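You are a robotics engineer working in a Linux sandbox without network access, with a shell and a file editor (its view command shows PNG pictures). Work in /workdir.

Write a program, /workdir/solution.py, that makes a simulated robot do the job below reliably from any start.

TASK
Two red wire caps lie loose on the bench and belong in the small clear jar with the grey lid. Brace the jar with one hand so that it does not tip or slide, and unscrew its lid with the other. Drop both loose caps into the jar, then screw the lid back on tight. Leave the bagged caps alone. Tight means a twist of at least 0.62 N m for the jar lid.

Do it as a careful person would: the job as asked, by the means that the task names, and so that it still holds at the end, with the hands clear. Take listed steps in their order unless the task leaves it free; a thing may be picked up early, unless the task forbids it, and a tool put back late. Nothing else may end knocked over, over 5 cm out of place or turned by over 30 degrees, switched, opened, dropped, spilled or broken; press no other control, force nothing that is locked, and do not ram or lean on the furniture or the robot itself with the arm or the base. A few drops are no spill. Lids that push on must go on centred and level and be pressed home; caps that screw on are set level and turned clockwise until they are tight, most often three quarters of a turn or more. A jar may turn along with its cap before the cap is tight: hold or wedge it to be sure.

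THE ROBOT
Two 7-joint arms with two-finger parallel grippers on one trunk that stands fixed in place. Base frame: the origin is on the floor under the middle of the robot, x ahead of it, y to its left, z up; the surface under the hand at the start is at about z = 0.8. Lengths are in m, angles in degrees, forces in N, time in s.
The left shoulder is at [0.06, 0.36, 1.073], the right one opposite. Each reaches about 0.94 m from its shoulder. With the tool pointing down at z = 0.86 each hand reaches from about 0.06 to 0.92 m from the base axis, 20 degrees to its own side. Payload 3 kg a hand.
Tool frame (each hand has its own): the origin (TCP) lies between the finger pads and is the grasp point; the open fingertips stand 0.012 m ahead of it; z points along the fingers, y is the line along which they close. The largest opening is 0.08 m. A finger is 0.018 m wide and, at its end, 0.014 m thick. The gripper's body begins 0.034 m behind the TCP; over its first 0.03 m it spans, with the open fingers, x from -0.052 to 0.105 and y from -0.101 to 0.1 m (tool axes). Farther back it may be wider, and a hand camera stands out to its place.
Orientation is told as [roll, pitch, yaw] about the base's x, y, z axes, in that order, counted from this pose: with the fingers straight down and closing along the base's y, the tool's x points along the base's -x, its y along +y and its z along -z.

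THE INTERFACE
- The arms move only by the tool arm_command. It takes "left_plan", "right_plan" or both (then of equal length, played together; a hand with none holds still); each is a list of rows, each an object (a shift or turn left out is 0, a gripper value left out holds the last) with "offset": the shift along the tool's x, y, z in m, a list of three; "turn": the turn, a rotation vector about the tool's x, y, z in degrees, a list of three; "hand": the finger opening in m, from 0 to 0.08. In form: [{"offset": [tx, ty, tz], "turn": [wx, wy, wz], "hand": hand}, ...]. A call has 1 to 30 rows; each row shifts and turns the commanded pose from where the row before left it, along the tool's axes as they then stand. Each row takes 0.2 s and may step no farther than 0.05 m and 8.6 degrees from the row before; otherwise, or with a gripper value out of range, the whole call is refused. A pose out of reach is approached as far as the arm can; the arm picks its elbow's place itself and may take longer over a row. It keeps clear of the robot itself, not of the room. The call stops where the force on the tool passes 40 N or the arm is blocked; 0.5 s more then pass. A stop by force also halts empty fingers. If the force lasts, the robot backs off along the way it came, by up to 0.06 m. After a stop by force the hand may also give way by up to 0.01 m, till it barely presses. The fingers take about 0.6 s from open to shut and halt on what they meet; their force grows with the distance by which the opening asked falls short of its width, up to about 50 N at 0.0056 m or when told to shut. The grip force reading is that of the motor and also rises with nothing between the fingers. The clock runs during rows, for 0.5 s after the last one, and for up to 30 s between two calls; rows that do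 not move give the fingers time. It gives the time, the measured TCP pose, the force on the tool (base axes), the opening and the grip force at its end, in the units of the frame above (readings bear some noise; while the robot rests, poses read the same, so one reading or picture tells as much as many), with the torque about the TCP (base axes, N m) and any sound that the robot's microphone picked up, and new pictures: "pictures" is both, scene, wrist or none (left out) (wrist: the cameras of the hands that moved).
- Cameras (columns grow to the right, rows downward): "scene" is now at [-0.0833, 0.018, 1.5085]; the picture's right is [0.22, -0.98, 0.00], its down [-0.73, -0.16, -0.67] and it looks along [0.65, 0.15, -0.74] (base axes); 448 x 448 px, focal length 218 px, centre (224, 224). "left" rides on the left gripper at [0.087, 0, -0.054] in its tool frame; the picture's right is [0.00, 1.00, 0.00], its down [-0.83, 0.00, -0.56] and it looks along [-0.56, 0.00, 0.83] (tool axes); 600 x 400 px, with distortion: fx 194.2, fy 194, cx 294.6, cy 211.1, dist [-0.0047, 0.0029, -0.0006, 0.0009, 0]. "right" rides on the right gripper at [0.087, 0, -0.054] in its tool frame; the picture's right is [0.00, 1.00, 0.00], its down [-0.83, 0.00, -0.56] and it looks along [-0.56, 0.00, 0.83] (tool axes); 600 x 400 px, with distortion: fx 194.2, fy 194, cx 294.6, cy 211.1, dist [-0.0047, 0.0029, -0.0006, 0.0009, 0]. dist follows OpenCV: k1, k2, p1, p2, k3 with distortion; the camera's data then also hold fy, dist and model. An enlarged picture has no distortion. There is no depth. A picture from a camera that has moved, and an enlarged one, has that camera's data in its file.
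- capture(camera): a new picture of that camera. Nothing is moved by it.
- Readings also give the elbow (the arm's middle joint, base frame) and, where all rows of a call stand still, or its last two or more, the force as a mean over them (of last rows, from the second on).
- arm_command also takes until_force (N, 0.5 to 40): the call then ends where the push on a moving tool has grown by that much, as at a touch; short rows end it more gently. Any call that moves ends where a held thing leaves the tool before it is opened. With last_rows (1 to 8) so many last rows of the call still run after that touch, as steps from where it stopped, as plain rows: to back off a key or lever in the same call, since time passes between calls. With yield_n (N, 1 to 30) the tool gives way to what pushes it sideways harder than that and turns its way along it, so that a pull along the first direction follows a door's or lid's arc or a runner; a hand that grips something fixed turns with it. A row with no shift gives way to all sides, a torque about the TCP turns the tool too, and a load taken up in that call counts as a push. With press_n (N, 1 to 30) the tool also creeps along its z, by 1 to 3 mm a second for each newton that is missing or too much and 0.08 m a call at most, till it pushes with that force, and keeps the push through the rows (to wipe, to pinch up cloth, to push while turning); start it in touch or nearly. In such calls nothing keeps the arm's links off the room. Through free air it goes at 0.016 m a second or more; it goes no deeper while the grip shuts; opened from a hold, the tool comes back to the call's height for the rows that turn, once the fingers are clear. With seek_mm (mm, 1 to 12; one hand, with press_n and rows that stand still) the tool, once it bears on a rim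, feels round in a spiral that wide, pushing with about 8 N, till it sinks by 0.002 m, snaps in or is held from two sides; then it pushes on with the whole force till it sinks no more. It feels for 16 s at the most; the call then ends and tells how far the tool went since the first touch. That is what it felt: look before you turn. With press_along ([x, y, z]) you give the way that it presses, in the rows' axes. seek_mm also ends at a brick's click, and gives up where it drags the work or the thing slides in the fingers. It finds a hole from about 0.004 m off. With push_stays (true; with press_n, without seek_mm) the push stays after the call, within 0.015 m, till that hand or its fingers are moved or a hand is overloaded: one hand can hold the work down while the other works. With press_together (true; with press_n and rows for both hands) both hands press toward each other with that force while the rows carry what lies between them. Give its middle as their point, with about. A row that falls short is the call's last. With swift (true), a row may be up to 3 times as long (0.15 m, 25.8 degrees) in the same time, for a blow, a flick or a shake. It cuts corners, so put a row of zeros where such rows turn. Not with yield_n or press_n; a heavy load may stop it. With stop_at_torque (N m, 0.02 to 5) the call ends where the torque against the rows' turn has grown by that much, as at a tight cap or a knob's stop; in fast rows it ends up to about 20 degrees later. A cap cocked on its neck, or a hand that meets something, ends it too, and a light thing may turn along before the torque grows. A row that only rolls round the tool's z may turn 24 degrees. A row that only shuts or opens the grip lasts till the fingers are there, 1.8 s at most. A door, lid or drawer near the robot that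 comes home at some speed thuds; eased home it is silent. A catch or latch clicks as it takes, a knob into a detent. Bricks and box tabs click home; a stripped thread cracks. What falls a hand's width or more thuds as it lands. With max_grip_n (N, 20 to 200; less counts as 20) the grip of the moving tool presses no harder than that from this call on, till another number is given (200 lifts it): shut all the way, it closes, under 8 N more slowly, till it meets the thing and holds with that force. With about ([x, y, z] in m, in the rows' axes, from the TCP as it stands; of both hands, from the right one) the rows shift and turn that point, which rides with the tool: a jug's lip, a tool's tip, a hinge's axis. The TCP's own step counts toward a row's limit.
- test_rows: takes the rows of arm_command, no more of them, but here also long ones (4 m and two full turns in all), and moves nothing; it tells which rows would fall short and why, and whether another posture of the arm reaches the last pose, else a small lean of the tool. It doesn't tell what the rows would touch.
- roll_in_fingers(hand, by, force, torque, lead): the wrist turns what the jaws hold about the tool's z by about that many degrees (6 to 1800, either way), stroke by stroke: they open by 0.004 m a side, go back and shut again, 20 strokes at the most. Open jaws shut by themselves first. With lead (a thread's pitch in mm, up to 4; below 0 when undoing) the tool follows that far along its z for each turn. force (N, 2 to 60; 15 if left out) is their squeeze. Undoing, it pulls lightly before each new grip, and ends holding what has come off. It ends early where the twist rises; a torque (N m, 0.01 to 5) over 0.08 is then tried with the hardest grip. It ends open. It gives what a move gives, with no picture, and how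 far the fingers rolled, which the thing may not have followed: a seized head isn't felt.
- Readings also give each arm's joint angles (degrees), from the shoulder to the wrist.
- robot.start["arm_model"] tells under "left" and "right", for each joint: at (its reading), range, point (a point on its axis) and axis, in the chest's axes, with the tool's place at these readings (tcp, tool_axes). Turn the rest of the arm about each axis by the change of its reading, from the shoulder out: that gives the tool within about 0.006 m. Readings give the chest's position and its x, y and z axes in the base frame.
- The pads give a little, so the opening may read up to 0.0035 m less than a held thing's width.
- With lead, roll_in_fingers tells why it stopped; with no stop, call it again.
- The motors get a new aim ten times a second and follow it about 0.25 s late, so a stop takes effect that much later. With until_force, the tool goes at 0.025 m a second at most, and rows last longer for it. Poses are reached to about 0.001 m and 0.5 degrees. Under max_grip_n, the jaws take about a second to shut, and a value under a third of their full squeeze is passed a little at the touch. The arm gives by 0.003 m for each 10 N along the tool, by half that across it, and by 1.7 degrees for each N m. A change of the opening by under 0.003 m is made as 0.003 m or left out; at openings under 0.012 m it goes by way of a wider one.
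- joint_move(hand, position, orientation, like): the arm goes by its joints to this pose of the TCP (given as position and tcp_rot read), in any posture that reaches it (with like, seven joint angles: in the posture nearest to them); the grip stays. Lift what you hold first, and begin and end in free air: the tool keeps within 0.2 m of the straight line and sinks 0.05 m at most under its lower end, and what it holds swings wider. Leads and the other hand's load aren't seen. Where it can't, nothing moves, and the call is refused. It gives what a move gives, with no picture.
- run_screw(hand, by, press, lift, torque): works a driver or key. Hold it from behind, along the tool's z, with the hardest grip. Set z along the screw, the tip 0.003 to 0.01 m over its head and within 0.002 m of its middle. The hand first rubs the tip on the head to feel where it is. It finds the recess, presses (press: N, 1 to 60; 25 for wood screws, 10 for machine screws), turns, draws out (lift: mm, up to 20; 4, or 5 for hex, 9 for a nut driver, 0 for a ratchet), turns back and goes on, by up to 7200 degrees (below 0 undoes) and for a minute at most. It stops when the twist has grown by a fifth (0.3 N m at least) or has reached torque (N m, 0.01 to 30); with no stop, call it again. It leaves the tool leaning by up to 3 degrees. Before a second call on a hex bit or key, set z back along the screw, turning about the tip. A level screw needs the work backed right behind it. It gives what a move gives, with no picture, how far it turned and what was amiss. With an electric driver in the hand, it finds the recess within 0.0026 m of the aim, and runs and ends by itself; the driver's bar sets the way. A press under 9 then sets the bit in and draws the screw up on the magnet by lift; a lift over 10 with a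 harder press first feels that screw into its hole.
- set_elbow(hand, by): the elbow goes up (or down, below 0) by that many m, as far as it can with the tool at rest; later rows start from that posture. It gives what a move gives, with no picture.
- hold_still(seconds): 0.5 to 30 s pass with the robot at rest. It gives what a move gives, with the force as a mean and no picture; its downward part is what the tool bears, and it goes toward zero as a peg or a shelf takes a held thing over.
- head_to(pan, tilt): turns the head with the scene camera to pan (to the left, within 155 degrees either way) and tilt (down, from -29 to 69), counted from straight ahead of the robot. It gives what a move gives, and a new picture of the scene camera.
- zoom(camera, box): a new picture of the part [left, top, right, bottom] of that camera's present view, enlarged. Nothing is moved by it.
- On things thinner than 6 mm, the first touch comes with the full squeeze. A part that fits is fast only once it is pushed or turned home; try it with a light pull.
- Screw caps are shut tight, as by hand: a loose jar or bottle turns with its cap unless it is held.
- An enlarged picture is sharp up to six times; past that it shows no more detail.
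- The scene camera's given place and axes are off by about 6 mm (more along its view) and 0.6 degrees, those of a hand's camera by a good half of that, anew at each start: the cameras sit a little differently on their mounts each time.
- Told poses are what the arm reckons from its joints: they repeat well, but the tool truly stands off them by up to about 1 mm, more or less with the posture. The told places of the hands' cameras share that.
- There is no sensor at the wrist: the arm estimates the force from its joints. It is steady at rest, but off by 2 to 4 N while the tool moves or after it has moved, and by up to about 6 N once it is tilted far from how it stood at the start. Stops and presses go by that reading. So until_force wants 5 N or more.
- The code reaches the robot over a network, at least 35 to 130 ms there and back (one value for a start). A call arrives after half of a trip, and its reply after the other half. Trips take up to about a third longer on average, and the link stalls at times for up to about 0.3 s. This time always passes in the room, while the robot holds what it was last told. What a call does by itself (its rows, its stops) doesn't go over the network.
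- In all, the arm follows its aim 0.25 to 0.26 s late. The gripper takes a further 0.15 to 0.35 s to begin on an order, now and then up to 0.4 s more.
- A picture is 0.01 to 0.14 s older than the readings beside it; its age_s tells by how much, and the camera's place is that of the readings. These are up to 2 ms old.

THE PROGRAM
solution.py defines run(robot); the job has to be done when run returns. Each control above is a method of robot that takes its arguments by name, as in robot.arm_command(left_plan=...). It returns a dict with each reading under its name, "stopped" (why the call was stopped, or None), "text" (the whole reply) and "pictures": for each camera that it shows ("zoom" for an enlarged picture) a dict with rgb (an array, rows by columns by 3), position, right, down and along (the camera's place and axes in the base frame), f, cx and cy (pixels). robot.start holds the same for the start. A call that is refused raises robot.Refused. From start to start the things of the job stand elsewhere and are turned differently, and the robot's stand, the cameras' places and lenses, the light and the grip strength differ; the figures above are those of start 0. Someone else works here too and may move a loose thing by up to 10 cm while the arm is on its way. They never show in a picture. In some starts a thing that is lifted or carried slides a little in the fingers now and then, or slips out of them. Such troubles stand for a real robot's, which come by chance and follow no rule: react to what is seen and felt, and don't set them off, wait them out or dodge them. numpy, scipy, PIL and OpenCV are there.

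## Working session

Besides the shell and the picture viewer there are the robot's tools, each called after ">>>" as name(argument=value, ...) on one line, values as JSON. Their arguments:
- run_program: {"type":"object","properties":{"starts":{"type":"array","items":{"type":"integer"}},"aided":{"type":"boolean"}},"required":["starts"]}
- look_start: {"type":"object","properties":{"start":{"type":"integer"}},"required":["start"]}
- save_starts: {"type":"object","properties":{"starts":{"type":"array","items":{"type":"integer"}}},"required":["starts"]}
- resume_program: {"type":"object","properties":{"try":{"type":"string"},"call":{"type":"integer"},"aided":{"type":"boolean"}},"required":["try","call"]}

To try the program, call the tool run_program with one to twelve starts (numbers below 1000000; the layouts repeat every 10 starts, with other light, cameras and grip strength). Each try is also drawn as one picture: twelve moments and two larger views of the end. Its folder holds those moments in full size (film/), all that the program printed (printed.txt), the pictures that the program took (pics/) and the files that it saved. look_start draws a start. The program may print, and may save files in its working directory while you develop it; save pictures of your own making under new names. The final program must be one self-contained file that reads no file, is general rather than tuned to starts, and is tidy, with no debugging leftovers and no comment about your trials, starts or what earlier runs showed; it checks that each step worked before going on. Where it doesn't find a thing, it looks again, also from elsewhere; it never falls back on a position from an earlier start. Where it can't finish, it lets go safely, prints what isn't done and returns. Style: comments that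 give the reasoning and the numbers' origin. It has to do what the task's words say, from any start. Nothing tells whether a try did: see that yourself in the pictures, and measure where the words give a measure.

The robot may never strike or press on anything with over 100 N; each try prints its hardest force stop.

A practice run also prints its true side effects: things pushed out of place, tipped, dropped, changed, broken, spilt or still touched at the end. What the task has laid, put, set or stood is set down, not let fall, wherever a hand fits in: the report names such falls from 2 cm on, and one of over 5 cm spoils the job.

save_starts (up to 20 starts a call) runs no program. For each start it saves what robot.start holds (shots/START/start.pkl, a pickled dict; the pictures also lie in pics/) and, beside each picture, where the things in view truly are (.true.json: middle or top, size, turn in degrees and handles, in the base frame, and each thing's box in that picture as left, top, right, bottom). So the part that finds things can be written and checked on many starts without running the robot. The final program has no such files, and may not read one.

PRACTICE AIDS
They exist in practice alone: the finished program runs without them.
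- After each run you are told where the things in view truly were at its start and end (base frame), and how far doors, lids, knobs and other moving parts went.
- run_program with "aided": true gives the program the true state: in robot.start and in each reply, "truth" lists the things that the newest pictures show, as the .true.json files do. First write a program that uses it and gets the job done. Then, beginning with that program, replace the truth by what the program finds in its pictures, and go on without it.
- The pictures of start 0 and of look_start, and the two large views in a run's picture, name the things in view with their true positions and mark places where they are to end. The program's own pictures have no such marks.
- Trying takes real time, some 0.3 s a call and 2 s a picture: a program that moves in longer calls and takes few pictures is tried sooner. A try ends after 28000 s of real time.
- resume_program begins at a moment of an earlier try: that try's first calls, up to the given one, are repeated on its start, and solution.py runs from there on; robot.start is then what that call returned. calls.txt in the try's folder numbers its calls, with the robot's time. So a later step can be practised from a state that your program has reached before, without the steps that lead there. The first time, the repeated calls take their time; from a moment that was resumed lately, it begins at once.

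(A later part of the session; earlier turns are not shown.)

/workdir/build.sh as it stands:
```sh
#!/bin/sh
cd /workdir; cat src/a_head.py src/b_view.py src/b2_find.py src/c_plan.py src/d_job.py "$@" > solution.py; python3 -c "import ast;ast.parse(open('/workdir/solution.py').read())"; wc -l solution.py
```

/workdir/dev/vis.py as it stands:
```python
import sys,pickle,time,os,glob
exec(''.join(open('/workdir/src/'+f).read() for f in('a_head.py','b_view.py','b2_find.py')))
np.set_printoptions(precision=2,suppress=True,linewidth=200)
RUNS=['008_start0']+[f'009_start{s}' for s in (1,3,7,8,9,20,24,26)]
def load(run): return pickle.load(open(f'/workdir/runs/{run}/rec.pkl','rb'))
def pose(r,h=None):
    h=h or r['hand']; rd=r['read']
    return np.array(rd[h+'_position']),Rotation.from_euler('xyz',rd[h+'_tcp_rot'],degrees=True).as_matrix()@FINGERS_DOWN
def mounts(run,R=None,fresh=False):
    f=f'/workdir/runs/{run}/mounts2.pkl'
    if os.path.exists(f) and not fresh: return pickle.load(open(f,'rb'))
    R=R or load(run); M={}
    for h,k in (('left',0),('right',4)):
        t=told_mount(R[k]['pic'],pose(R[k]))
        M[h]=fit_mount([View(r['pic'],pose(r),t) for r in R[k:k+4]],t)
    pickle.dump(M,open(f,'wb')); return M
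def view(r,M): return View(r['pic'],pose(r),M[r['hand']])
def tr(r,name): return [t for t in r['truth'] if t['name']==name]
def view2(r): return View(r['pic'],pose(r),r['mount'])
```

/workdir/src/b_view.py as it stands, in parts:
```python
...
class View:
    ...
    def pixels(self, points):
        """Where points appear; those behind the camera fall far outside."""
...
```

>>> resume_program(try="021_start205", call=78, aided=true)

```text
start 205: the program ran to its end; ended at 125 s after 9 calls; force stops 0; side effects: none; picture: runs/022_start205/film.png
truly, at the start (base frame, m): plastic jar middle [0.557, -0.05, 0.849], turned 88.0 degrees; wire cap middle [0.638, 0.232, 0.811], turned -162.0 degrees; wire cap middle [0.826, 0.193, 0.811], turned -27.0 degrees; jar lid middle [0.557, -0.05, 0.894], turned 88.0 degrees
truly, at the end (base frame, m): plastic jar middle [0.552, -0.052, 0.849], turned 86.0 degrees; wire cap middle [0.638, 0.232, 0.811], turned -162.0 degrees; wire cap middle [0.826, 0.193, 0.811], turned -27.0 degrees; jar lid middle [0.563, 0.11, 0.807], turned 38.0 degrees
start 117.6 [ 0.5562 -0.0567  0.8589] [-3.4, 87.0, -96.5] 0.0706 jar ([0.556, -0.05, 0.85], 89.0, 1) q [-9.5, 38.6, 23.2, 122.8, 95.6, 69.7, 18.8]
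released 118.8 [ 0.5562 -0.0568  0.8589] [-3.5, 87.0, -96.6] 0.0801 jar ([0.552, -0.052, 0.849], 86.0, 0) q [-9.6, 38.7, 23.2, 122.8, 95.6, 69.7, 18.8]
out 120.5 [ 0.5518 -0.1317  0.859 ] [-3.2, 87.0, -96.3] 0.0801 jar ([0.552, -0.052, 0.849], 86.0, 0) q [-15.1, 36.2, 19.1, 126.1, 88.8, 75.4, 19.3]
up 122.5 [ 0.5516 -0.1314  1.0299] [-4.4, 86.9, -97.6] 0.0801 jar ([0.552, -0.052, 0.849], 86.0, 0) q [-17.8, 10.3, 22.3, 133.8, 91.8, 80.0, 36.7]
rest 125.4 [ 0.48   -0.3302  1.1001] [0.2, -15.1, 14.9] 0.0801 jar ([0.552, -0.052, 0.849], 86.0, 0) q [4.1, -31.4, -0.9, 149.5, 3.8, 47.2, -14.0]
```

```bash
cd /workdir && ./build.sh && md5sum solution.py final_v1.py
```

```text
1422 solution.py
c952421ccfa6e698bdb16f6ee51292ed  solution.py
c952421ccfa6e698bdb16f6ee51292ed  final_v1.py
```

>>> run_program(starts=[310,421,532,643,754,865,976,1087,1198,1209,1312,1427])

```text
start 310: the program ran to its end; ended at 345 s after 248 calls; force stops 0; side effects: none; picture: runs/023_start310/film.png
truly, at the start (base frame, m): plastic jar middle [0.663, -0.162, 0.849], turned 78.0 degrees; wire cap middle [0.544, 0.478, 0.811], turned -49.0 degrees; wire cap middle [0.747, 0.234, 0.811], turned 141.0 degrees; jar lid middle [0.663, -0.162, 0.894], turned 78.0 degrees; cord hank middle [1.004, 0.215, 1.267], turned 90.0 degrees; cord hank middle [1.005, 0.105, 1.273], turned 90.0 degrees; cord hank middle [1.01, 0.323, 1.276], turned 90.0 degrees
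truly, at the end (base frame, m): plastic jar middle [0.663, -0.161, 0.849], turned 79.0 degrees; wire cap middle [0.666, -0.167, 0.832], turned -89.0 degrees; wire cap middle [0.644, -0.156, 0.833], turned 71.0 degrees; jar lid middle [0.663, -0.161, 0.895], turned 152.0 degrees
Looking again, since the left hand did not get where it should (stopped in row 4 (left hand): the held thing left the tool; the commanded pose is now the measured one).
Both caps are in the jar, and its lid is tight.

start 421: the program ran to its end; ended at 329 s after 240 calls; force stops 0; side effects: none; picture: runs/023_start421/film.png
truly, at the start (base frame, m): plastic jar middle [0.763, -0.117, 0.849], turned -156.0 degrees; wire cap middle [0.679, 0.259, 0.811], turned 62.0 degrees; wire cap middle [0.75, 0.31, 0.811], turned 164.0 degrees; cord hank middle [1.01, 0.223, 1.276], turned 90.0 degrees; cord hank middle [1.004, 0.115, 1.267], turned 90.0 degrees; cord hank middle [1.013, 0.346, 1.264], turned 90.0 degrees; jar lid middle [0.763, -0.117, 0.894], turned -156.0 degrees; cord hank middle [1.005, 0.005, 1.273], turned 90.0 degrees
truly, at the end (base frame, m): plastic jar middle [0.762, -0.117, 0.849], turned -156.0 degrees; wire cap middle [0.774, -0.126, 0.832], turned 69.0 degrees; wire cap middle [0.743, -0.112, 0.833], turned 28.0 degrees; jar lid middle [0.762, -0.117, 0.895], turned -75.0 degrees
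Looking again, since the left hand did not get where it should (stopped in row 5 (left hand): the held thing left the tool; the commanded pose is now the measured one).
Both caps are in the jar, and its lid is tight.

start 532: the program ran to its end; ended at 358 s after 273 calls; force stops 0; side effects: none; picture: runs/023_start532/film.png
truly, at the start (base frame, m): plastic jar middle [0.857, -0.044, 0.849], turned -34.0 degrees; wire cap middle [0.641, 0.358, 0.811], turned 179.0 degrees; wire cap middle [0.719, -0.038, 0.811], turned 44.0 degrees; cord hank middle [1.01, 0.273, 1.276], turned 90.0 degrees; cord hank middle [1.013, 0.396, 1.264], turned 90.0 degrees; cord hank middle [1.004, 0.165, 1.267], turned 90.0 degrees
truly, at the end (base frame, m): plastic jar middle [0.859, -0.044, 0.849], turned -36.0 degrees
Looking again, since the cap is not where it was.
Both caps are in the jar, and its lid is tight.

start 643: the program ran to its end; ended at 328 s after 237 calls; force stops 0; side effects: none; picture: runs/023_start643/film.png
truly, at the start (base frame, m): plastic jar middle [0.53, -0.042, 0.849], turned -158.0 degrees; wire cap middle [0.613, 0.215, 0.811], turned -125.0 degrees; wire cap middle [0.659, 0.3, 0.811], turned 80.0 degrees; jar lid middle [0.53, -0.042, 0.894], turned -158.0 degrees
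truly, at the end (base frame, m): plastic jar middle [0.529, -0.041, 0.849], turned -162.0 degrees; wire cap middle [0.511, -0.041, 0.832], turned -97.0 degrees; wire cap middle [0.525, -0.049, 0.839], turned 17.0 degrees; jar lid middle [0.529, -0.041, 0.895], turned -87.0 degrees
Looking again, since the cap is not where it was.
Both caps are in the jar, and its lid is tight.

start 754: the program ran to its end; ended at 290 s after 223 calls; force stops 0; side effects: none; picture: runs/023_start754/film.png
truly, at the start (base frame, m): plastic jar middle [0.465, 0.017, 0.849], turned 93.0 degrees; wire cap middle [0.627, 0.116, 0.811], turned 7.0 degrees; wire cap middle [0.719, 0.089, 0.811], turned 101.0 degrees; jar lid middle [0.465, 0.017, 0.894], turned 93.0 degrees; cord hank middle [0.955, -0.158, 1.28], turned 90.0 degrees; cord hank middle [0.968, -0.283, 1.274], turned 90.0 degrees
truly, at the end (base frame, m): plastic jar middle [0.464, 0.014, 0.849], turned 98.0 degrees; wire cap middle [0.454, 0.028, 0.833], turned 65.0 degrees; wire cap middle [0.471, 0.027, 0.832], turned -20.0 degrees; jar lid middle [0.464, 0.014, 0.895], turned 173.0 degrees
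Both caps are in the jar, and its lid is tight.

start 865: the program ran to its end; ended at 303 s after 227 calls; force stops 0; side effects: none; picture: runs/023_start865/film.png
truly, at the start (base frame, m): plastic jar middle [0.557, -0.05, 0.849], turned 88.0 degrees; wire cap middle [0.638, 0.232, 0.811], turned -162.0 degrees; wire cap middle [0.826, 0.193, 0.811], turned -27.0 degrees; jar lid middle [0.557, -0.05, 0.894], turned 88.0 degrees
truly, at the end (base frame, m): plastic jar middle [0.556, -0.051, 0.849], turned 89.0 degrees; wire cap middle [0.547, -0.033, 0.833], turned -93.0 degrees; jar lid middle [0.556, -0.051, 0.895], turned 165.0 degrees
Both caps are in the jar, and its lid is tight.

start 976: the program ran to its end; ended at 309 s after 225 calls; force stops 0; side effects: none; picture: runs/023_start976/film.png
truly, at the start (base frame, m): plastic jar middle [0.56, -0.21, 0.849], turned -13.0 degrees; wire cap middle [0.779, 0.171, 0.811], turned 76.0 degrees; wire cap middle [0.793, -0.019, 0.811], turned -47.0 degrees; jar lid middle [0.56, -0.21, 0.894], turned -13.0 degrees
truly, at the end (base frame, m): plastic jar middle [0.559, -0.209, 0.849], turned -13.0 degrees; wire cap middle [0.565, -0.201, 0.837], turned 104.0 degrees; wire cap middle [0.579, -0.208, 0.833], turned -77.0 degrees; jar lid middle [0.559, -0.209, 0.895], turned 63.0 degrees
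Both caps are in the jar, and its lid is tight.

start 1087: the program ran to its end; ended at 298 s after 222 calls; force stops 0; side effects: none; picture: runs/023_start1087/film.png
truly, at the start (base frame, m): plastic jar middle [0.76, 0.103, 0.849], turned -157.0 degrees; wire cap middle [0.65, 0.321, 0.811], turned 48.0 degrees; wire cap middle [0.578, 0.175, 0.811], turned -11.0 degrees; jar lid middle [0.76, 0.103, 0.894], turned -157.0 degrees; cord hank middle [1.055, -0.158, 1.28], turned 90.0 degrees; cord hank middle [1.068, -0.283, 1.274], turned 90.0 degrees; cord hank middle [1.054, -0.051, 1.27], turned 90.0 degrees
truly, at the end (base frame, m): plastic jar middle [0.761, 0.103, 0.849], turned -158.0 degrees; wire cap middle [0.776, 0.106, 0.832], turned 141.0 degrees; wire cap middle [0.745, 0.101, 0.831], turned 86.0 degrees; jar lid middle [0.761, 0.103, 0.895], turned -78.0 degrees
Both caps are in the jar, and its lid is tight.

start 1198: the program ran to its end; ended at 310 s after 223 calls; force stops 0; side effects: none; picture: runs/023_start1198/film.png
truly, at the start (base frame, m): plastic jar middle [0.698, 0.015, 0.849], turned -95.0 degrees; wire cap middle [0.49, 0.134, 0.811], turned -115.0 degrees; wire cap middle [0.654, 0.378, 0.811], turned 61.0 degrees; jar lid middle [0.698, 0.015, 0.894], turned -95.0 degrees; cord hank middle [1.004, -0.101, 1.27], turned 90.0 degrees; cord hank middle [1.005, -0.208, 1.28], turned 90.0 degrees; cord hank middle [1.005, 0.005, 1.273], turned 90.0 degrees; cord hank middle [1.018, -0.333, 1.274], turned 90.0 degrees; cord hank middle [1.004, 0.115, 1.267], turned 90.0 degrees
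truly, at the end (base frame, m): plastic jar middle [0.701, 0.01, 0.849], turned -95.0 degrees; wire cap middle [0.711, -0.007, 0.831], turned -131.0 degrees; wire cap middle [0.696, -0.002, 0.832], turned -29.0 degrees; jar lid middle [0.701, 0.01, 0.895], turned -13.0 degrees
Both caps are in the jar, and its lid is tight.

start 1209: the program ran to its end; ended at 299 s after 228 calls; force stops 0; side effects: none; picture: runs/023_start1209/film.png
truly, at the start (base frame, m): plastic jar middle [0.551, -0.059, 0.849], turned 10.0 degrees; wire cap middle [0.777, 0.163, 0.811], turned -53.0 degrees; wire cap middle [0.563, 0.063, 0.811], turned 58.0 degrees; jar lid middle [0.551, -0.059, 0.894], turned 10.0 degrees; cord hank middle [1.01, 0.223, 1.276], turned 90.0 degrees; cord hank middle [1.004, 0.115, 1.267], turned 90.0 degrees; cord hank middle [1.013, 0.346, 1.264], turned 90.0 degrees
truly, at the end (base frame, m): plastic jar middle [0.551, -0.06, 0.849], turned 10.0 degrees; wire cap middle [0.567, -0.063, 0.832], turned -104.0 degrees; wire cap middle [0.566, -0.046, 0.832], turned 141.0 degrees; jar lid middle [0.551, -0.06, 0.895], turned 89.0 degrees
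Both caps are in the jar, and its lid is tight.

start 1312: the program ran to its end; ended at 353 s after 257 calls; force stops 0; side effects: none; picture: runs/023_start1312/film.png
truly, at the start (base frame, m): plastic jar middle [0.857, -0.044, 0.849], turned -34.0 degrees; wire cap middle [0.641, 0.358, 0.811], turned 179.0 degrees; wire cap middle [0.719, -0.038, 0.811], turned 44.0 degrees; cord hank middle [1.01, 0.273, 1.276], turned 90.0 degrees; cord hank middle [1.013, 0.397, 1.264], turned 90.0 degrees; cord hank middle [1.004, 0.165, 1.267], turned 90.0 degrees; cord hank middle [1.005, -0.158, 1.28], turned 90.0 degrees; jar lid middle [0.857, -0.044, 0.894], turned -34.0 degrees; cord hank middle [1.018, -0.283, 1.274], turned 90.0 degrees
truly, at the end (base frame, m): plastic jar middle [0.856, -0.044, 0.849], turned -35.0 degrees
Both caps are in the jar, and its lid is tight.

start 1427: the program ran to its end; ended at 294 s after 226 calls; force stops 0; side effects: none; picture: runs/023_start1427/film.png
truly, at the start (base frame, m): plastic jar middle [0.76, 0.103, 0.849], turned -157.0 degrees; wire cap middle [0.65, 0.321, 0.811], turned 48.0 degrees; wire cap middle [0.578, 0.175, 0.811], turned -11.0 degrees; jar lid middle [0.76, 0.103, 0.894], turned -157.0 degrees; cord hank middle [1.054, -0.051, 1.27], turned 90.0 degrees; cord hank middle [1.055, -0.158, 1.28], turned 90.0 degrees
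truly, at the end (base frame, m): plastic jar middle [0.76, 0.105, 0.849], turned -159.0 degrees; wire cap middle [0.774, 0.11, 0.836], turned 119.0 degrees; wire cap middle [0.75, 0.094, 0.833], turned -37.0 degrees; jar lid middle [0.76, 0.105, 0.895], turned -85.0 degrees
Both caps are in the jar, and its lid is tight.
```

```bash
cd /workdir && cat > dev/v30.py <<'EOF'
import sys,glob,json,cv2,numpy as np
# per run: the looks into the open jar before each drop and before closing, and the last look at the lid
rows=[]
for run in sys.argv[1:]:
    fs=sorted(glob.glob(f'/workdir/runs/{run}/pics/*_*t.json')); J=[json.load(open(f)) for f in fs]
    z=np.array([j['position'][2] for j in J])
    al=[i for i in range(1,len(fs)) if .975<z[i]<.992 and .94<z[i-1]<.955 and fs[i].split('_')[-1]!=fs[i-1].split('_')[-1]]
    last=max(i for i in range(len(fs)) if .94<z[i]<.955 and J[i]['along'][2]>-.7)
    ims=[]
    for i,box in ((al[0],(200,30,400,230)),(al[-1],(200,30,400,230)),(last,(130,90,470,400))):
        im=cv2.imread(fs[i][:-5]+'.png')[box[1]:box[3],box[0]:box[2]]
        ims.append(cv2.resize(im,(400,400),interpolation=cv2.INTER_CUBIC))
    im=np.hstack(ims); cv2.putText(im,run,(5,20),0,.7,(255,255,255),2); rows.append(im)
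cv2.imwrite('/workdir/dev/o.png',np.vstack(rows))
EOF
python3 dev/v30.py 023_start865 023_start532 023_start1312
```

```text
(no output)
```

View /workdir/dev/o.png

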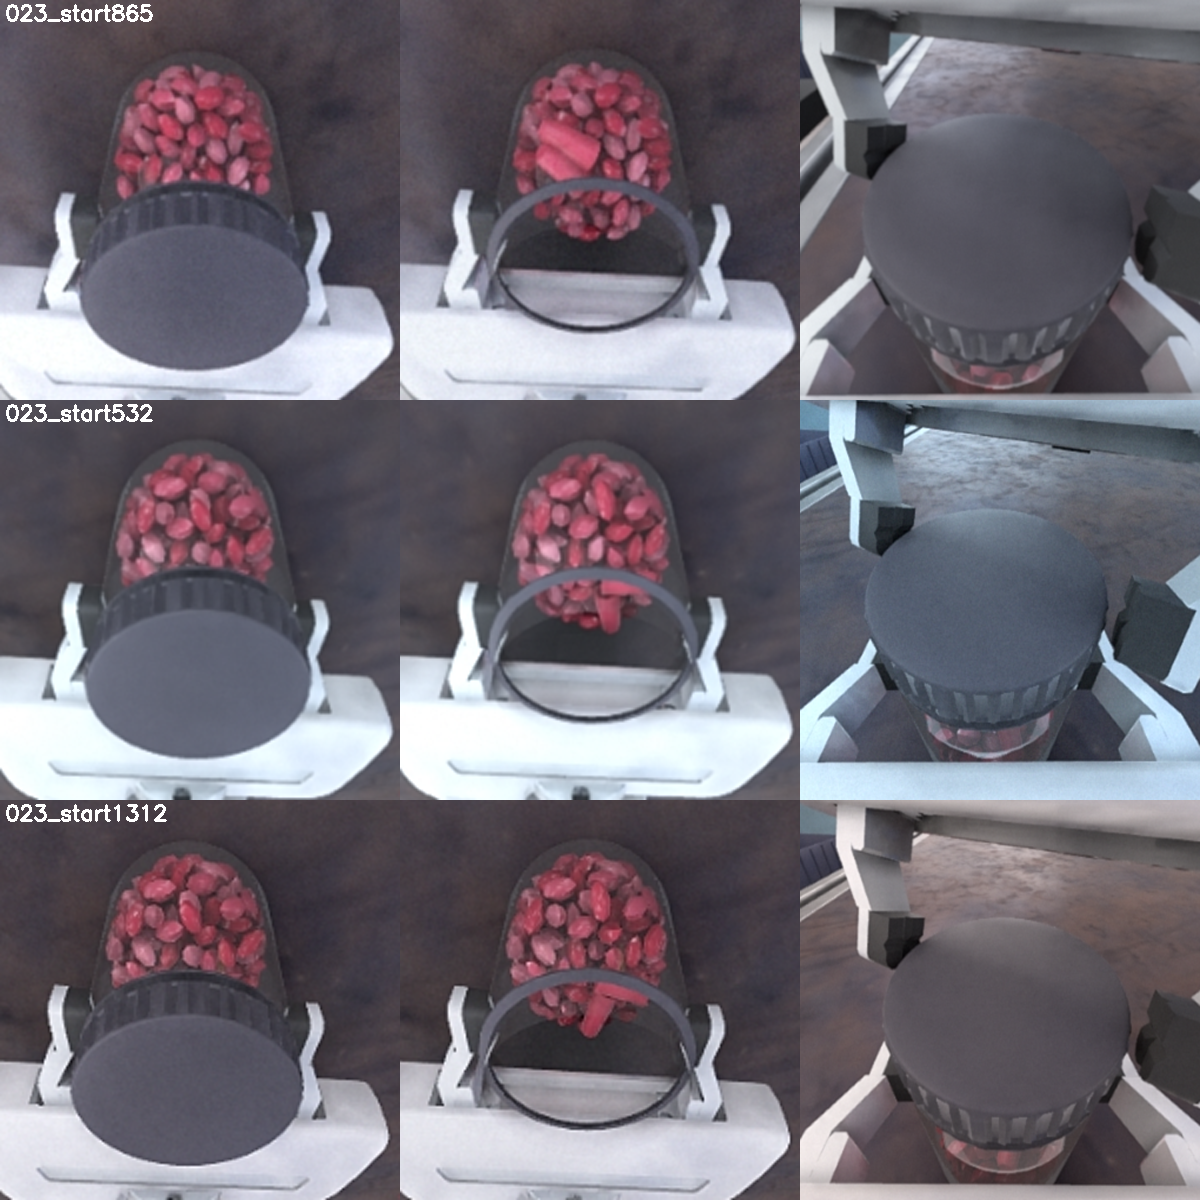

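```bash
cd /workdir && python3 dev/v30.py 021_start202 023_start310 023_start421; grep -c . runs/023_start310/calls.txt; grep -n hold_still runs/023_start310/calls.txt runs/023_start421/calls.txt
```

```text
248
runs/023_start310/calls.txt:114:114 182.5 s hold_still
runs/023_start421/calls.txt:94:94 146.5 s hold_still
```

View /workdir/dev/o.png

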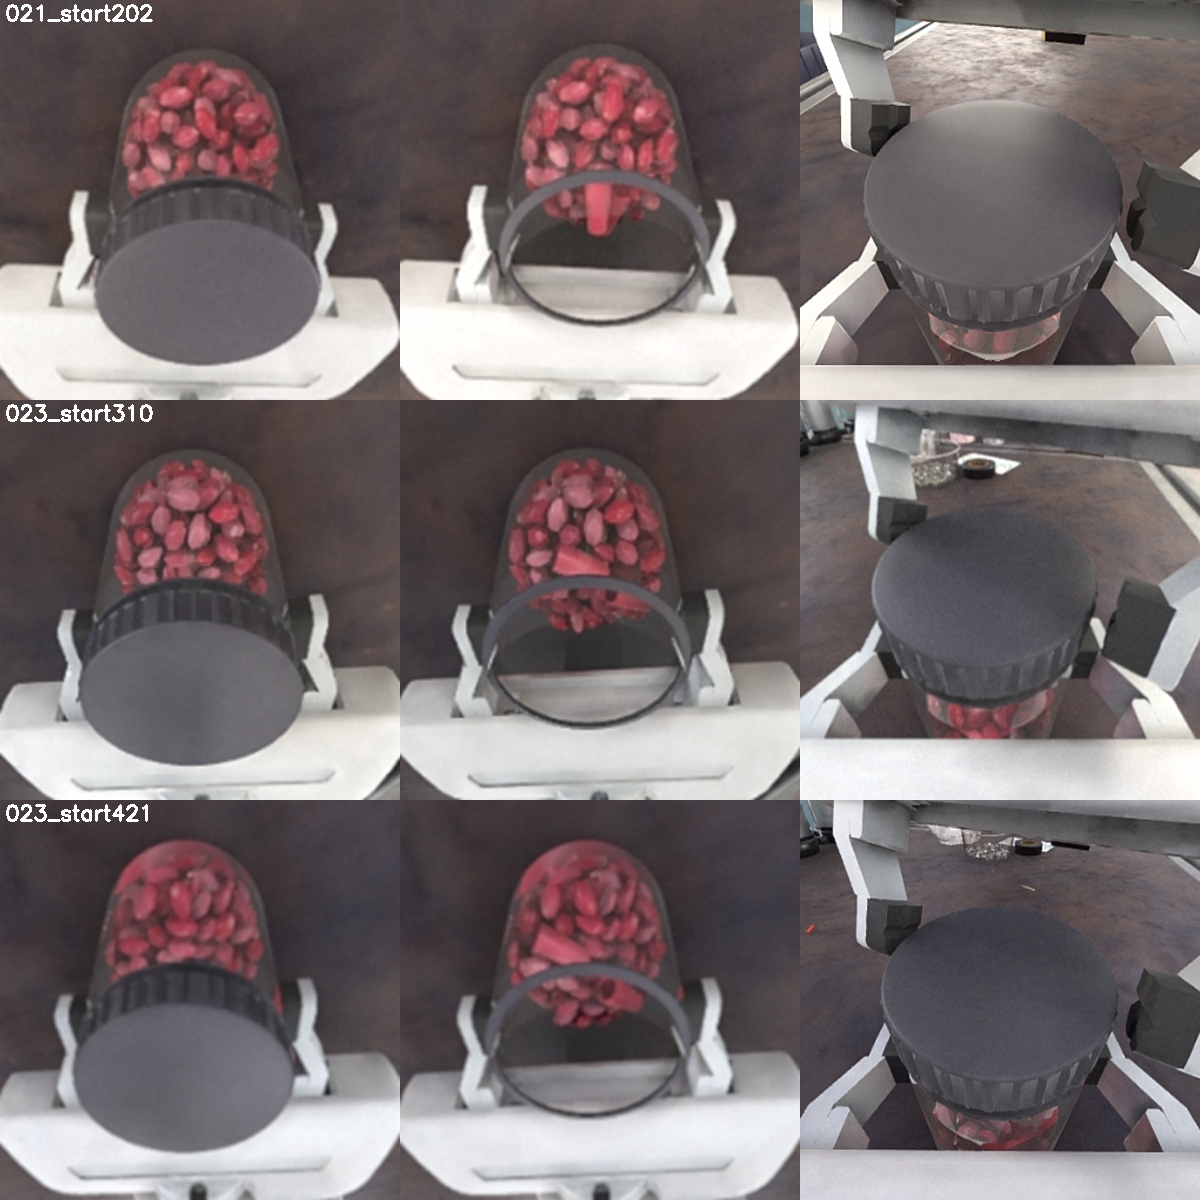

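>>> run_program(starts=[20310,31421,42532,53643,64754,75865,86976,97087,108198,119209,130314,141426])

```text
start 20310: the program ran to its end; ended at 304 s after 227 calls; force stops 0; side effects: none; picture: runs/024_start20310/film.png
truly, at the start (base frame, m): plastic jar middle [0.663, -0.162, 0.849], turned 78.0 degrees; wire cap middle [0.544, 0.478, 0.811], turned -49.0 degrees; wire cap middle [0.747, 0.234, 0.811], turned 141.0 degrees; jar lid middle [0.663, -0.162, 0.894], turned 78.0 degrees; cord hank middle [1.018, -0.233, 1.274], turned 90.0 degrees; cord hank middle [1.015, -0.401, 1.269], turned 90.0 degrees
truly, at the end (base frame, m): plastic jar middle [0.663, -0.161, 0.849], turned 79.0 degrees; wire cap middle [0.653, -0.143, 0.831], turned -137.0 degrees; wire cap middle [0.643, -0.157, 0.832], turned 83.0 degrees; jar lid middle [0.663, -0.161, 0.895], turned 156.0 degrees
Both caps are in the jar, and its lid is tight.

start 31421: the program ran to its end; ended at 301 s after 223 calls; force stops 0; side effects: none; picture: runs/024_start31421/film.png
truly, at the start (base frame, m): plastic jar middle [0.763, -0.117, 0.849], turned -156.0 degrees; wire cap middle [0.679, 0.259, 0.811], turned 62.0 degrees; wire cap middle [0.75, 0.31, 0.811], turned 164.0 degrees; jar lid middle [0.763, -0.117, 0.894], turned -156.0 degrees
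truly, at the end (base frame, m): plastic jar middle [0.762, -0.118, 0.849], turned -156.0 degrees; wire cap middle [0.745, -0.118, 0.831], turned 78.0 degrees; wire cap middle [0.767, -0.112, 0.835], turned -170.0 degrees; jar lid middle [0.762, -0.118, 0.895], turned -78.0 degrees
Both caps are in the jar, and its lid is tight.

start 42532: the program ran to its end; ended at 346 s after 259 calls; force stops 0; side effects: none; picture: runs/024_start42532/film.png
truly, at the start (base frame, m): plastic jar middle [0.857, -0.044, 0.849], turned -34.0 degrees; wire cap middle [0.641, 0.358, 0.811], turned 179.0 degrees; wire cap middle [0.719, -0.038, 0.811], turned 44.0 degrees; cord hank middle [1.004, 0.165, 1.267], turned 90.0 degrees; cord hank middle [1.01, 0.273, 1.276], turned 90.0 degrees; cord hank middle [1.013, 0.397, 1.264], turned 90.0 degrees; cord hank middle [1.005, 0.055, 1.273], turned 90.0 degrees; jar lid middle [0.857, -0.044, 0.894], turned -34.0 degrees
truly, at the end (base frame, m): plastic jar middle [0.858, -0.04, 0.849], turned -28.0 degrees
Both caps are in the jar, and its lid is tight.

start 53643: the program ran to its end; ended at 298 s after 223 calls; force stops 0; side effects: none; picture: runs/024_start53643/film.png
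truly, at the start (base frame, m): plastic jar middle [0.53, -0.042, 0.849], turned -158.0 degrees; wire cap middle [0.613, 0.215, 0.811], turned -125.0 degrees; wire cap middle [0.659, 0.3, 0.811], turned 80.0 degrees; jar lid middle [0.53, -0.042, 0.894], turned -158.0 degrees; cord hank middle [1.005, -0.158, 1.28], turned 90.0 degrees; cord hank middle [1.004, -0.051, 1.27], turned 90.0 degrees; cord hank middle [1.018, -0.283, 1.274], turned 90.0 degrees
truly, at the end (base frame, m): plastic jar middle [0.529, -0.042, 0.849], turned -159.0 degrees; wire cap middle [0.515, -0.044, 0.831], turned -98.0 degrees; wire cap middle [0.548, -0.039, 0.836], turned 127.0 degrees; jar lid middle [0.529, -0.042, 0.895], turned -82.0 degrees
Both caps are in the jar, and its lid is tight.

start 64754: the program ran to its end; ended at 288 s after 224 calls; force stops 0; side effects: none; picture: runs/024_start64754/film.png
truly, at the start (base frame, m): plastic jar middle [0.465, 0.017, 0.849], turned 93.0 degrees; wire cap middle [0.627, 0.116, 0.811], turned 7.0 degrees; wire cap middle [0.719, 0.089, 0.811], turned 100.0 degrees; jar lid middle [0.465, 0.017, 0.894], turned 93.0 degrees; cord hank middle [0.954, 0.165, 1.267], turned 90.0 degrees; cord hank middle [0.96, 0.273, 1.276], turned 90.0 degrees; cord hank middle [0.955, 0.055, 1.273], turned 90.0 degrees
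truly, at the end (base frame, m): plastic jar middle [0.465, 0.015, 0.849], turned 98.0 degrees; wire cap middle [0.468, 0.034, 0.832], turned -27.0 degrees; wire cap middle [0.454, 0.025, 0.833], turned 62.0 degrees; jar lid middle [0.465, 0.015, 0.895], turned 168.0 degrees
Both caps are in the jar, and its lid is tight.

start 75865: the program ran to its end; ended at 302 s after 219 calls; force stops 0; side effects: none; picture: runs/024_start75865/film.png
truly, at the start (base frame, m): plastic jar middle [0.557, -0.05, 0.849], turned 88.0 degrees; wire cap middle [0.638, 0.232, 0.811], turned -162.0 degrees; wire cap middle [0.826, 0.193, 0.811], turned -27.0 degrees; jar lid middle [0.557, -0.05, 0.894], turned 88.0 degrees; cord hank middle [0.955, -0.209, 1.28], turned 90.0 degrees; cord hank middle [0.967, -0.334, 1.274], turned 90.0 degrees
truly, at the end (base frame, m): plastic jar middle [0.557, -0.05, 0.849], turned 89.0 degrees; wire cap middle [0.551, -0.033, 0.833], turned -164.0 degrees; wire cap middle [0.569, -0.051, 0.836], turned -81.0 degrees; jar lid middle [0.557, -0.05, 0.895], turned 167.0 degrees
Both caps are in the jar, and its lid is tight.

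start 86976: the program ran to its end; ended at 316 s after 223 calls; force stops 0; side effects: none; picture: runs/024_start86976/film.png
truly, at the start (base frame, m): plastic jar middle [0.56, -0.21, 0.849], turned -13.0 degrees; wire cap middle [0.779, 0.171, 0.811], turned 76.0 degrees; wire cap middle [0.793, -0.019, 0.811], turned -47.0 degrees; jar lid middle [0.56, -0.21, 0.894], turned -13.0 degrees; cord hank middle [1.004, 0.165, 1.267], turned 90.0 degrees
truly, at the end (base frame, m): plastic jar middle [0.56, -0.21, 0.849], turned -13.0 degrees; wire cap middle [0.566, -0.212, 0.838], turned 39.0 degrees; wire cap middle [0.581, -0.208, 0.832], turned -88.0 degrees; jar lid middle [0.56, -0.21, 0.895], turned 67.0 degrees
Both caps are in the jar, and its lid is tight.

start 97087: the program ran to its end; ended at 296 s after 219 calls; force stops 0; side effects: none; picture: runs/024_start97087/film.png
truly, at the start (base frame, m): plastic jar middle [0.76, 0.103, 0.849], turned -157.0 degrees; wire cap middle [0.65, 0.321, 0.811], turned 48.0 degrees; wire cap middle [0.578, 0.175, 0.811], turned -11.0 degrees; jar lid middle [0.76, 0.103, 0.894], turned -157.0 degrees
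truly, at the end (base frame, m): plastic jar middle [0.76, 0.103, 0.849], turned -158.0 degrees; wire cap middle [0.769, 0.119, 0.837], turned -71.0 degrees; wire cap middle [0.75, 0.092, 0.833], turned -35.0 degrees; jar lid middle [0.76, 0.103, 0.895], turned -80.0 degrees
Both caps are in the jar, and its lid is tight.

start 108198: the program ran to its end; ended at 467 s after 314 calls; force stops 0; side effects: none; picture: runs/024_start108198/film.png
truly, at the start (base frame, m): plastic jar middle [0.698, 0.015, 0.849], turned -95.0 degrees; wire cap middle [0.49, 0.134, 0.811], turned -115.0 degrees; wire cap middle [0.654, 0.378, 0.811], turned 61.0 degrees; jar lid middle [0.698, 0.015, 0.894], turned -95.0 degrees; cord hank middle [1.005, -0.209, 1.28], turned 90.0 degrees; cord hank middle [1.017, -0.334, 1.274], turned 90.0 degrees; cord hank middle [1.004, -0.101, 1.27], turned 90.0 degrees; cord hank middle [1.01, 0.223, 1.276], turned 90.0 degrees; cord hank middle [1.013, 0.346, 1.264], turned 90.0 degrees
truly, at the end (base frame, m): plastic jar middle [0.695, 0.014, 0.849], turned -98.0 degrees; wire cap middle [0.688, -0.002, 0.831], turned -39.0 degrees; wire cap middle [0.696, 0.024, 0.832], turned -39.0 degrees; jar lid middle [0.695, 0.014, 0.895], turned -27.0 degrees
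Looking again, since the left hand did not get where it should (stopped in row 4 (left hand): the held thing left the tool; the commanded pose is now the measured one).
Looking again, since the left hand did not get where it should (stopped in row 5 (left hand): the held thing left the tool; the commanded pose is now the measured one).
Looking again, since the left hand did not get where it should (stopped in row 4 (left hand): the held thing left the tool; the commanded pose is now the measured one).
Looking again, since the left hand did not get where it should (stopped in row 6 (left hand): the held thing left the tool; the commanded pose is now the measured one).
Both caps are in the jar, and its lid is tight.

start 119209: the program ran to its end; ended at 305 s after 226 calls; force stops 0; side effects: none; picture: runs/024_start119209/film.png
truly, at the start (base frame, m): plastic jar middle [0.551, -0.059, 0.849], turned 10.0 degrees; wire cap middle [0.777, 0.163, 0.811], turned -53.0 degrees; wire cap middle [0.563, 0.063, 0.811], turned 58.0 degrees; jar lid middle [0.551, -0.059, 0.894], turned 10.0 degrees
truly, at the end (base frame, m): plastic jar middle [0.551, -0.058, 0.849], turned 10.0 degrees; wire cap middle [0.563, -0.059, 0.83], turned -117.0 degrees; wire cap middle [0.563, -0.043, 0.831], turned 170.0 degrees; jar lid middle [0.551, -0.058, 0.895], turned 88.0 degrees
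Both caps are in the jar, and its lid is tight.

start 130314: the program ran to its end; ended at 321 s after 238 calls; force stops 0; side effects: none; picture: runs/024_start130314/film.png
truly, at the start (base frame, m): plastic jar middle [0.465, 0.017, 0.849], turned 93.0 degrees; wire cap middle [0.627, 0.116, 0.811], turned 7.0 degrees; wire cap middle [0.719, 0.089, 0.811], turned 101.0 degrees; cord hank middle [0.954, 0.165, 1.267], turned 90.0 degrees; cord hank middle [0.96, 0.273, 1.276], turned 90.0 degrees; jar lid middle [0.465, 0.017, 0.894], turned 93.0 degrees; cord hank middle [0.955, 0.055, 1.273], turned 90.0 degrees; cord hank middle [0.963, 0.397, 1.264], turned 90.0 degrees; cord hank middle [0.955, -0.158, 1.28], turned 90.0 degrees; cord hank middle [0.954, -0.051, 1.27], turned 90.0 degrees; cord hank middle [0.968, -0.283, 1.274], turned 90.0 degrees
truly, at the end (base frame, m): plastic jar middle [0.465, 0.014, 0.849], turned 98.0 degrees; wire cap middle [0.466, 0.033, 0.831], turned 6.0 degrees; wire cap middle [0.473, 0.018, 0.834], turned 90.0 degrees; jar lid middle [0.465, 0.014, 0.895], turned 167.0 degrees
Looking again, since the cap is not where it was.
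Both caps are in the jar, and its lid is tight.

start 141426: the program ran to its end; ended at 302 s after 225 calls; force stops 0; side effects: none; picture: runs/024_start141426/film.png
truly, at the start (base frame, m): plastic jar middle [0.56, -0.21, 0.849], turned -13.0 degrees; wire cap middle [0.779, 0.171, 0.811], turned 76.0 degrees; wire cap middle [0.793, -0.019, 0.811], turned -47.0 degrees; jar lid middle [0.56, -0.21, 0.894], turned -13.0 degrees
truly, at the end (base frame, m): plastic jar middle [0.56, -0.21, 0.849], turned -14.0 degrees; wire cap middle [0.563, -0.196, 0.834], turned -35.0 degrees; wire cap middle [0.576, -0.207, 0.833], turned -57.0 degrees; jar lid middle [0.56, -0.21, 0.895], turned 67.0 degrees
Both caps are in the jar, and its lid is tight.
```

```bash
cd /workdir && r=runs/024_start108198; grep -n hold_still $r/calls.txt; python3 - <<'EOF'
import glob,json,cv2,numpy as np,os
d='/workdir/runs/024_start108198/pics/'
fs=sorted(glob.glob(d+'*_left.json')); ims=[]
for f in fs:
    j=json.load(open(f)); n=int(os.path.basename(f)[:3])
    if 95<n<270: print(os.path.basename(f),j['position'],j['along'])
    if 95<n<270 and j['position'][2]<.93:
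        im=cv2.imread(f[:-5]+'.png')[130:350,150:450].copy(); cv2.putText(im,str(n),(5,20),0,.7,(255,255,255),2); ims.append(im)
while len(ims)%3: ims.append(0*ims[0])
cv2.imwrite('/workdir/dev/o.png',cv2.resize(np.vstack([np.hstack(ims[k:k+3]) for k in range(0,len(ims),3)]),None,fx=1.4,fy=1.4))
EOF
sed -n 83,215p $r/calls.txt | awk '{printf "%s:%s:%s  ", $1,$2,substr($4,1,4)} NR%10==0{print ""}'
```

```text
97:97 152.4 s hold_still
113:113 178.0 s hold_still
150:150 237.8 s hold_still
203:203 314.5 s hold_still
105_left.json [0.3851, 0.3541, 1.1297] [0.7305, -0.1933, -0.6549]
110_left.json [0.4133, 0.1798, 0.9733] [0.4864, -0.2805, -0.8275]
113_left.json [0.4123, 0.1771, 0.9138] [0.4911, -0.2777, -0.8256]
123_left.json [0.3852, 0.3548, 1.1297] [0.7301, -0.1956, -0.6547]
129_left.json [0.4136, 0.1778, 0.973] [0.4896, -0.2836, -0.8246]
131_left.json [0.4137, 0.1783, 0.9137] [0.4894, -0.2838, -0.8245]
142_left.json [0.3852, 0.3533, 1.1294] [0.7325, -0.1968, -0.6517]
148_left.json [0.4138, 0.179, 0.974] [0.4873, -0.2841, -0.8258]
150_left.json [0.4145, 0.1764, 0.9135] [0.4876, -0.2766, -0.8281]
157_left.json [0.6242, 0.0566, 1.0205] [0.4832, -0.279, -0.8299]
165_left.json [0.3849, 0.3547, 1.1297] [0.7302, -0.1994, -0.6535]
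170_left.json [0.5635, 0.377, 0.9726] [0.5637, 0.0021, -0.826]
172_left.json [0.5651, 0.3773, 0.9148] [0.5584, 0.0005, -0.8295]
184_left.json [0.3852, 0.3539, 1.1294] [0.7315, -0.1978, -0.6525]
189_left.json [0.586, 0.2605, 0.9737] [0.5457, -0.1477, -0.8248]
191_left.json [0.5877, 0.2585, 0.9138] [0.5416, -0.141, -0.8288]
198_left.json [0.6214, 0.0586, 1.0214] [0.4868, -0.2771, -0.8284]
206_left.json [0.3848, 0.3541, 1.1297] [0.7322, -0.1935, -0.653]
226_left.json [0.699, 0.1155, 0.9837] [-0.0126, -0.8581, -0.5135]
230_left.json [0.7121, 0.2755, 0.9079] [-0.0093, -0.8597, -0.5107]
232_left.json [0.7115, 0.275, 0.868] [-0.0089, -0.8598, -0.5106]
247_left.json [0.3852, 0.354, 1.1293] [0.7328, -0.1966, -0.6513]
264_left.json [0.6958, 0.1125, 0.9839] [-0.0095, -0.8596, -0.5109]
269_left.json [0.681, 0.3462, 0.9089] [-0.0119, -0.8563, -0.5163]
83:132.0:arm_  84:134.8:join  85:135.0:capt  86:135.1:capt  87:138.2:join  88:139.7:arm_  89:141.1:arm_  90:141.2:capt  91:142.2:arm_  92:142.3:capt  
93:145.0:arm_  94:148.0:arm_  95:149.0:arm_  96:150.3:arm_  97:152.4:hold  98:154.0:arm_  99:155.5:arm_  100:157.1:join  101:157.2:capt  102:157.4:capt  
103:161.0:join  104:165.0:arm_  105:166.4:arm_  106:166.5:capt  107:167.6:arm_  108:167.7:capt  109:170.3:arm_  110:173.3:arm_  111:174.4:arm_  112:175.9:arm_  
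113:178.0:hold  114:179.4:arm_  115:181.1:arm_  116:183.3:join  117:183.4:capt  118:183.6:capt  119:187.1:join  120:191.1:arm_  121:192.5:arm_  122:192.7:capt  
123:193.9:arm_  124:194.0:capt  125:196.7:arm_  126:199.7:arm_  127:200.7:arm_  128:202.4:arm_  129:205.6:arm_  130:205.7:capt  131:207.0:arm_  132:208.9:arm_  
133:209.9:arm_  134:211.5:arm_  135:212.9:arm_  136:215.8:join  137:215.9:capt  138:216.1:capt  139:219.4:join  140:222.8:arm_  141:224.4:arm_  142:224.5:capt  
143:225.6:arm_  144:225.7:capt  145:228.4:arm_  146:231.5:arm_  147:232.5:arm_  148:234.5:arm_  149:235.7:arm_  150:237.8:hold  151:239.4:arm_  152:241.1:arm_  
153:243.2:join  154:243.3:capt  155:243.4:capt  156:246.9:join  157:250.1:arm_  158:251.5:arm_  159:251.6:capt  160:253.0:arm_  161:253.1:capt  162:255.7:arm_  
163:258.9:arm_  164:259.9:arm_  165:261.5:arm_  166:264.6:arm_  167:264.7:capt  168:266.1:arm_  169:268.0:arm_  170:269.2:arm_  171:271.0:arm_  172:272.6:arm_  
173:275.6:join  174:275.7:capt  175:275.8:capt  176:279.8:join  177:281.8:arm_  178:281.9:capt  179:285.1:arm_  180:286.0:arm_  181:286.1:capt  182:288.8:arm_  
183:288.9:capt  184:290.8:arm_  185:291.0:capt  186:293.2:arm_  187:294.0:arm_  188:295.7:arm_  189:295.8:capt  190:298.6:join  191:300.4:arm_  192:300.5:capt  
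193:302.0:arm_  194:303.0:join  195:304.6:arm_  196:304.7:capt  197:305.8:arm_  198:305.9:capt  199:306.8:arm_  200:308.4:arm_  201:310.2:arm_  202:312.3:arm_  
203:314.5:hold  204:315.9:arm_  205:317.5:arm_  206:320.2:join  207:320.4:capt  208:325.3:arm_  209:327.1:arm_  210:329.3:arm_  211:332.3:join  212:332.4:capt  
213:332.5:capt  214:336.7:join  215:337.9:arm_  
```

View /workdir/dev/o.png

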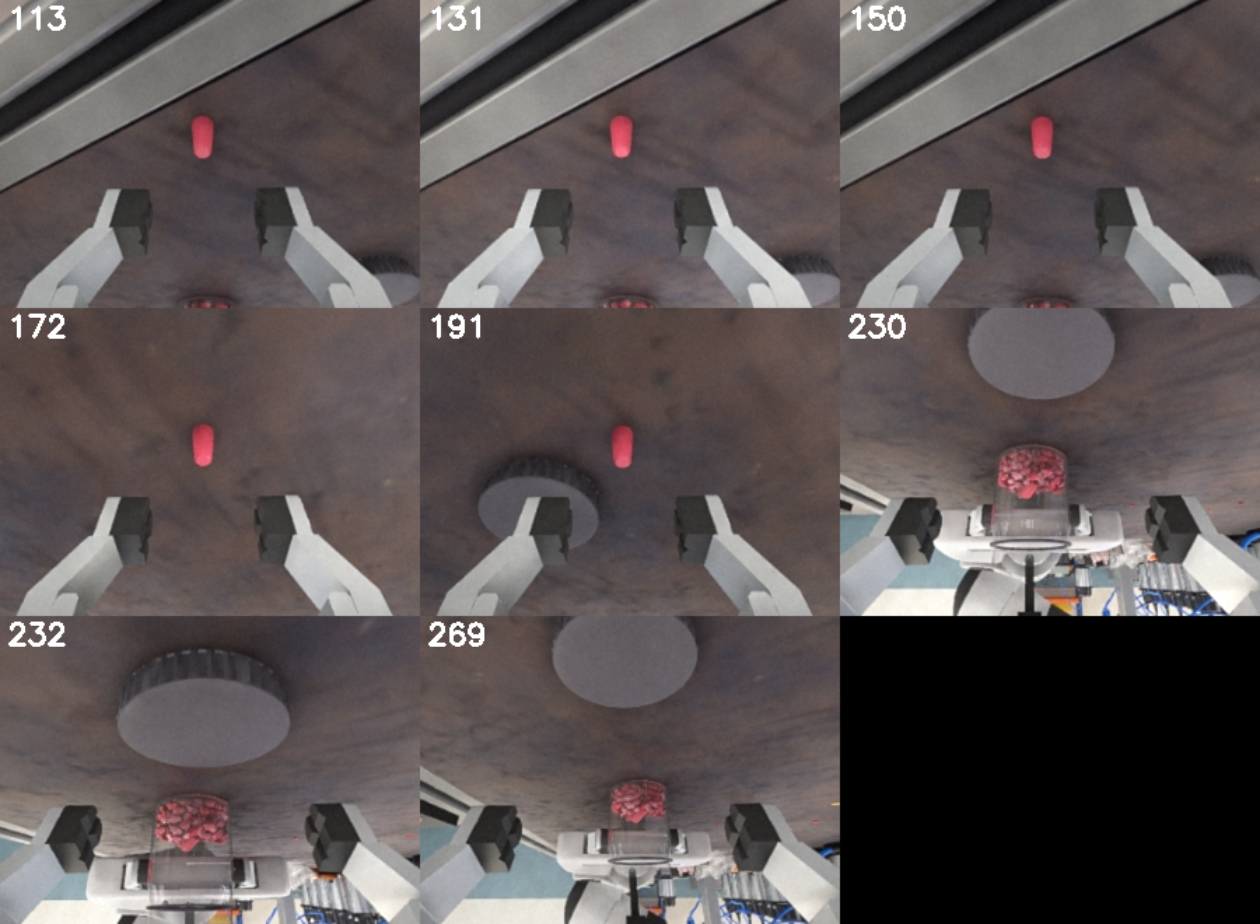

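```bash
cd /workdir && cat > dev/v31.py <<'EOF'
exec(open('/workdir/dev/vis.py').read())
R=load('012_start115'); ims=[]
for i,r in enumerate(R):
    L=tr(r,'jar lid')
    if L and r['tag'].startswith('locate<pick_up') and i<70:
        print(i,r['tag'],L[0]['centre'],L[0]['tilt'],pose(r)[0])
        v=view2(r); cx,cy=v.pixels(np.array(L[0]['centre'])).astype(int)
        im=np.pad(v.rgb.astype(np.uint8),((100,100),(100,100),(0,0)))[cy:cy+200,cx:cx+200]
        ims.append(cv2.resize(im,None,fx=2,fy=2,interpolation=cv2.INTER_CUBIC))
while len(ims)%3: ims.append(0*ims[0])
cv2.imwrite('dev/o.png',np.vstack([np.hstack(ims[k:k+3]) for k in range(0,len(ims),3)])[...,::-1])
EOF
python3 dev/v31.py; python3 - <<'EOF'
import pickle,glob
s=pickle.load(open(sorted(glob.glob('/workdir/shots/*/start.pkl'))[0],'rb'))
print(s['arm_model']['left']['range'], s['arm_model']['right']['range'])
EOF
cat dev/p3.py | head -30
```

```text
38 locate<pick_up [0.565, 0.109, 0.807] 0 [0.57 0.11 0.9 ]
39 locate<pick_up [0.565, 0.109, 0.807] 0 [0.57 0.11 0.86]
58 locate<pick_up [0.702, -0.013, 0.807] 180 [ 0.7  -0.01  0.9 ]
59 locate<pick_up [0.702, -0.013, 0.807] 180 [ 0.7  -0.01  0.86]
[[-164.0, 164.0], [-99.0, 99.0], [-164.0, 164.0], [6.0, 174.0], [-164.0, 164.0], [-33.0, 179.0], [-209.0, 119.0]] [[-164.0, 164.0], [-99.0, 99.0], [-164.0, 164.0], [6.0, 174.0], [-164.0, 164.0], [-33.0, 179.0], [-209.0, 119.0]]
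import pickle,time,sys
from multiprocessing import Pool
exec(''.join(open('/workdir/src/'+f).read() for f in('a_head.py','b_view.py','b2_find.py','c_plan.py','d_job.py')))
class R: pass
class Sim(Job):
    def survey(s): pass
    def brace(s,h): s.hold=h
    def shift(s,thing,place,spots):
        for spot in spots:
            if plan_shift(s.arms,thing,place,spot,s.posts(but=place)):
                s.log.append('shift_'+thing.name)
                if thing is LYING_LID: s.lid=spot
                else: s.jar=spot
                return
        raise Trouble(thing.name+' shift')
    def open_jar(s):
        hold=s.choose_hold(); sp=next(s.lid_spots(hold),None) if hold else None
        if sp is None: return s.move_jar()
        s.hold=hold; s.lid=sp[0]; s.tight=False
        if room(s.lid[None],s.posts(s.lid))<.11: s.log.append('narrow')
    def grip_cap(s,cap):
        if plan_cap(s.arms,cap,s.jar,s.posts(but=cap.place)) is None: return None
        s.caps=[c for c in s.caps if c is not cap]; s.dropped+=1; raise StopIteration
    def close_jar(s):
        hold=s.choose_hold()
        if hold is None: return s.move_jar()
        if plan_lid(s.arms,hold,s.jar,s.lid,s.posts(but=s.lid)) is None: return s.shift(LYING_LID,s.lid,(p for p,_ in s.lid_spots(hold)))
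        s.lid=None; s.tight=True
def one(seed):
    g=np.random.default_rng(seed); r=R(); r.start=pickle.load(open(f'/workdir/shots/{seed%10}/start.pkl','rb')); j=Sim(r); j.log=[]
```

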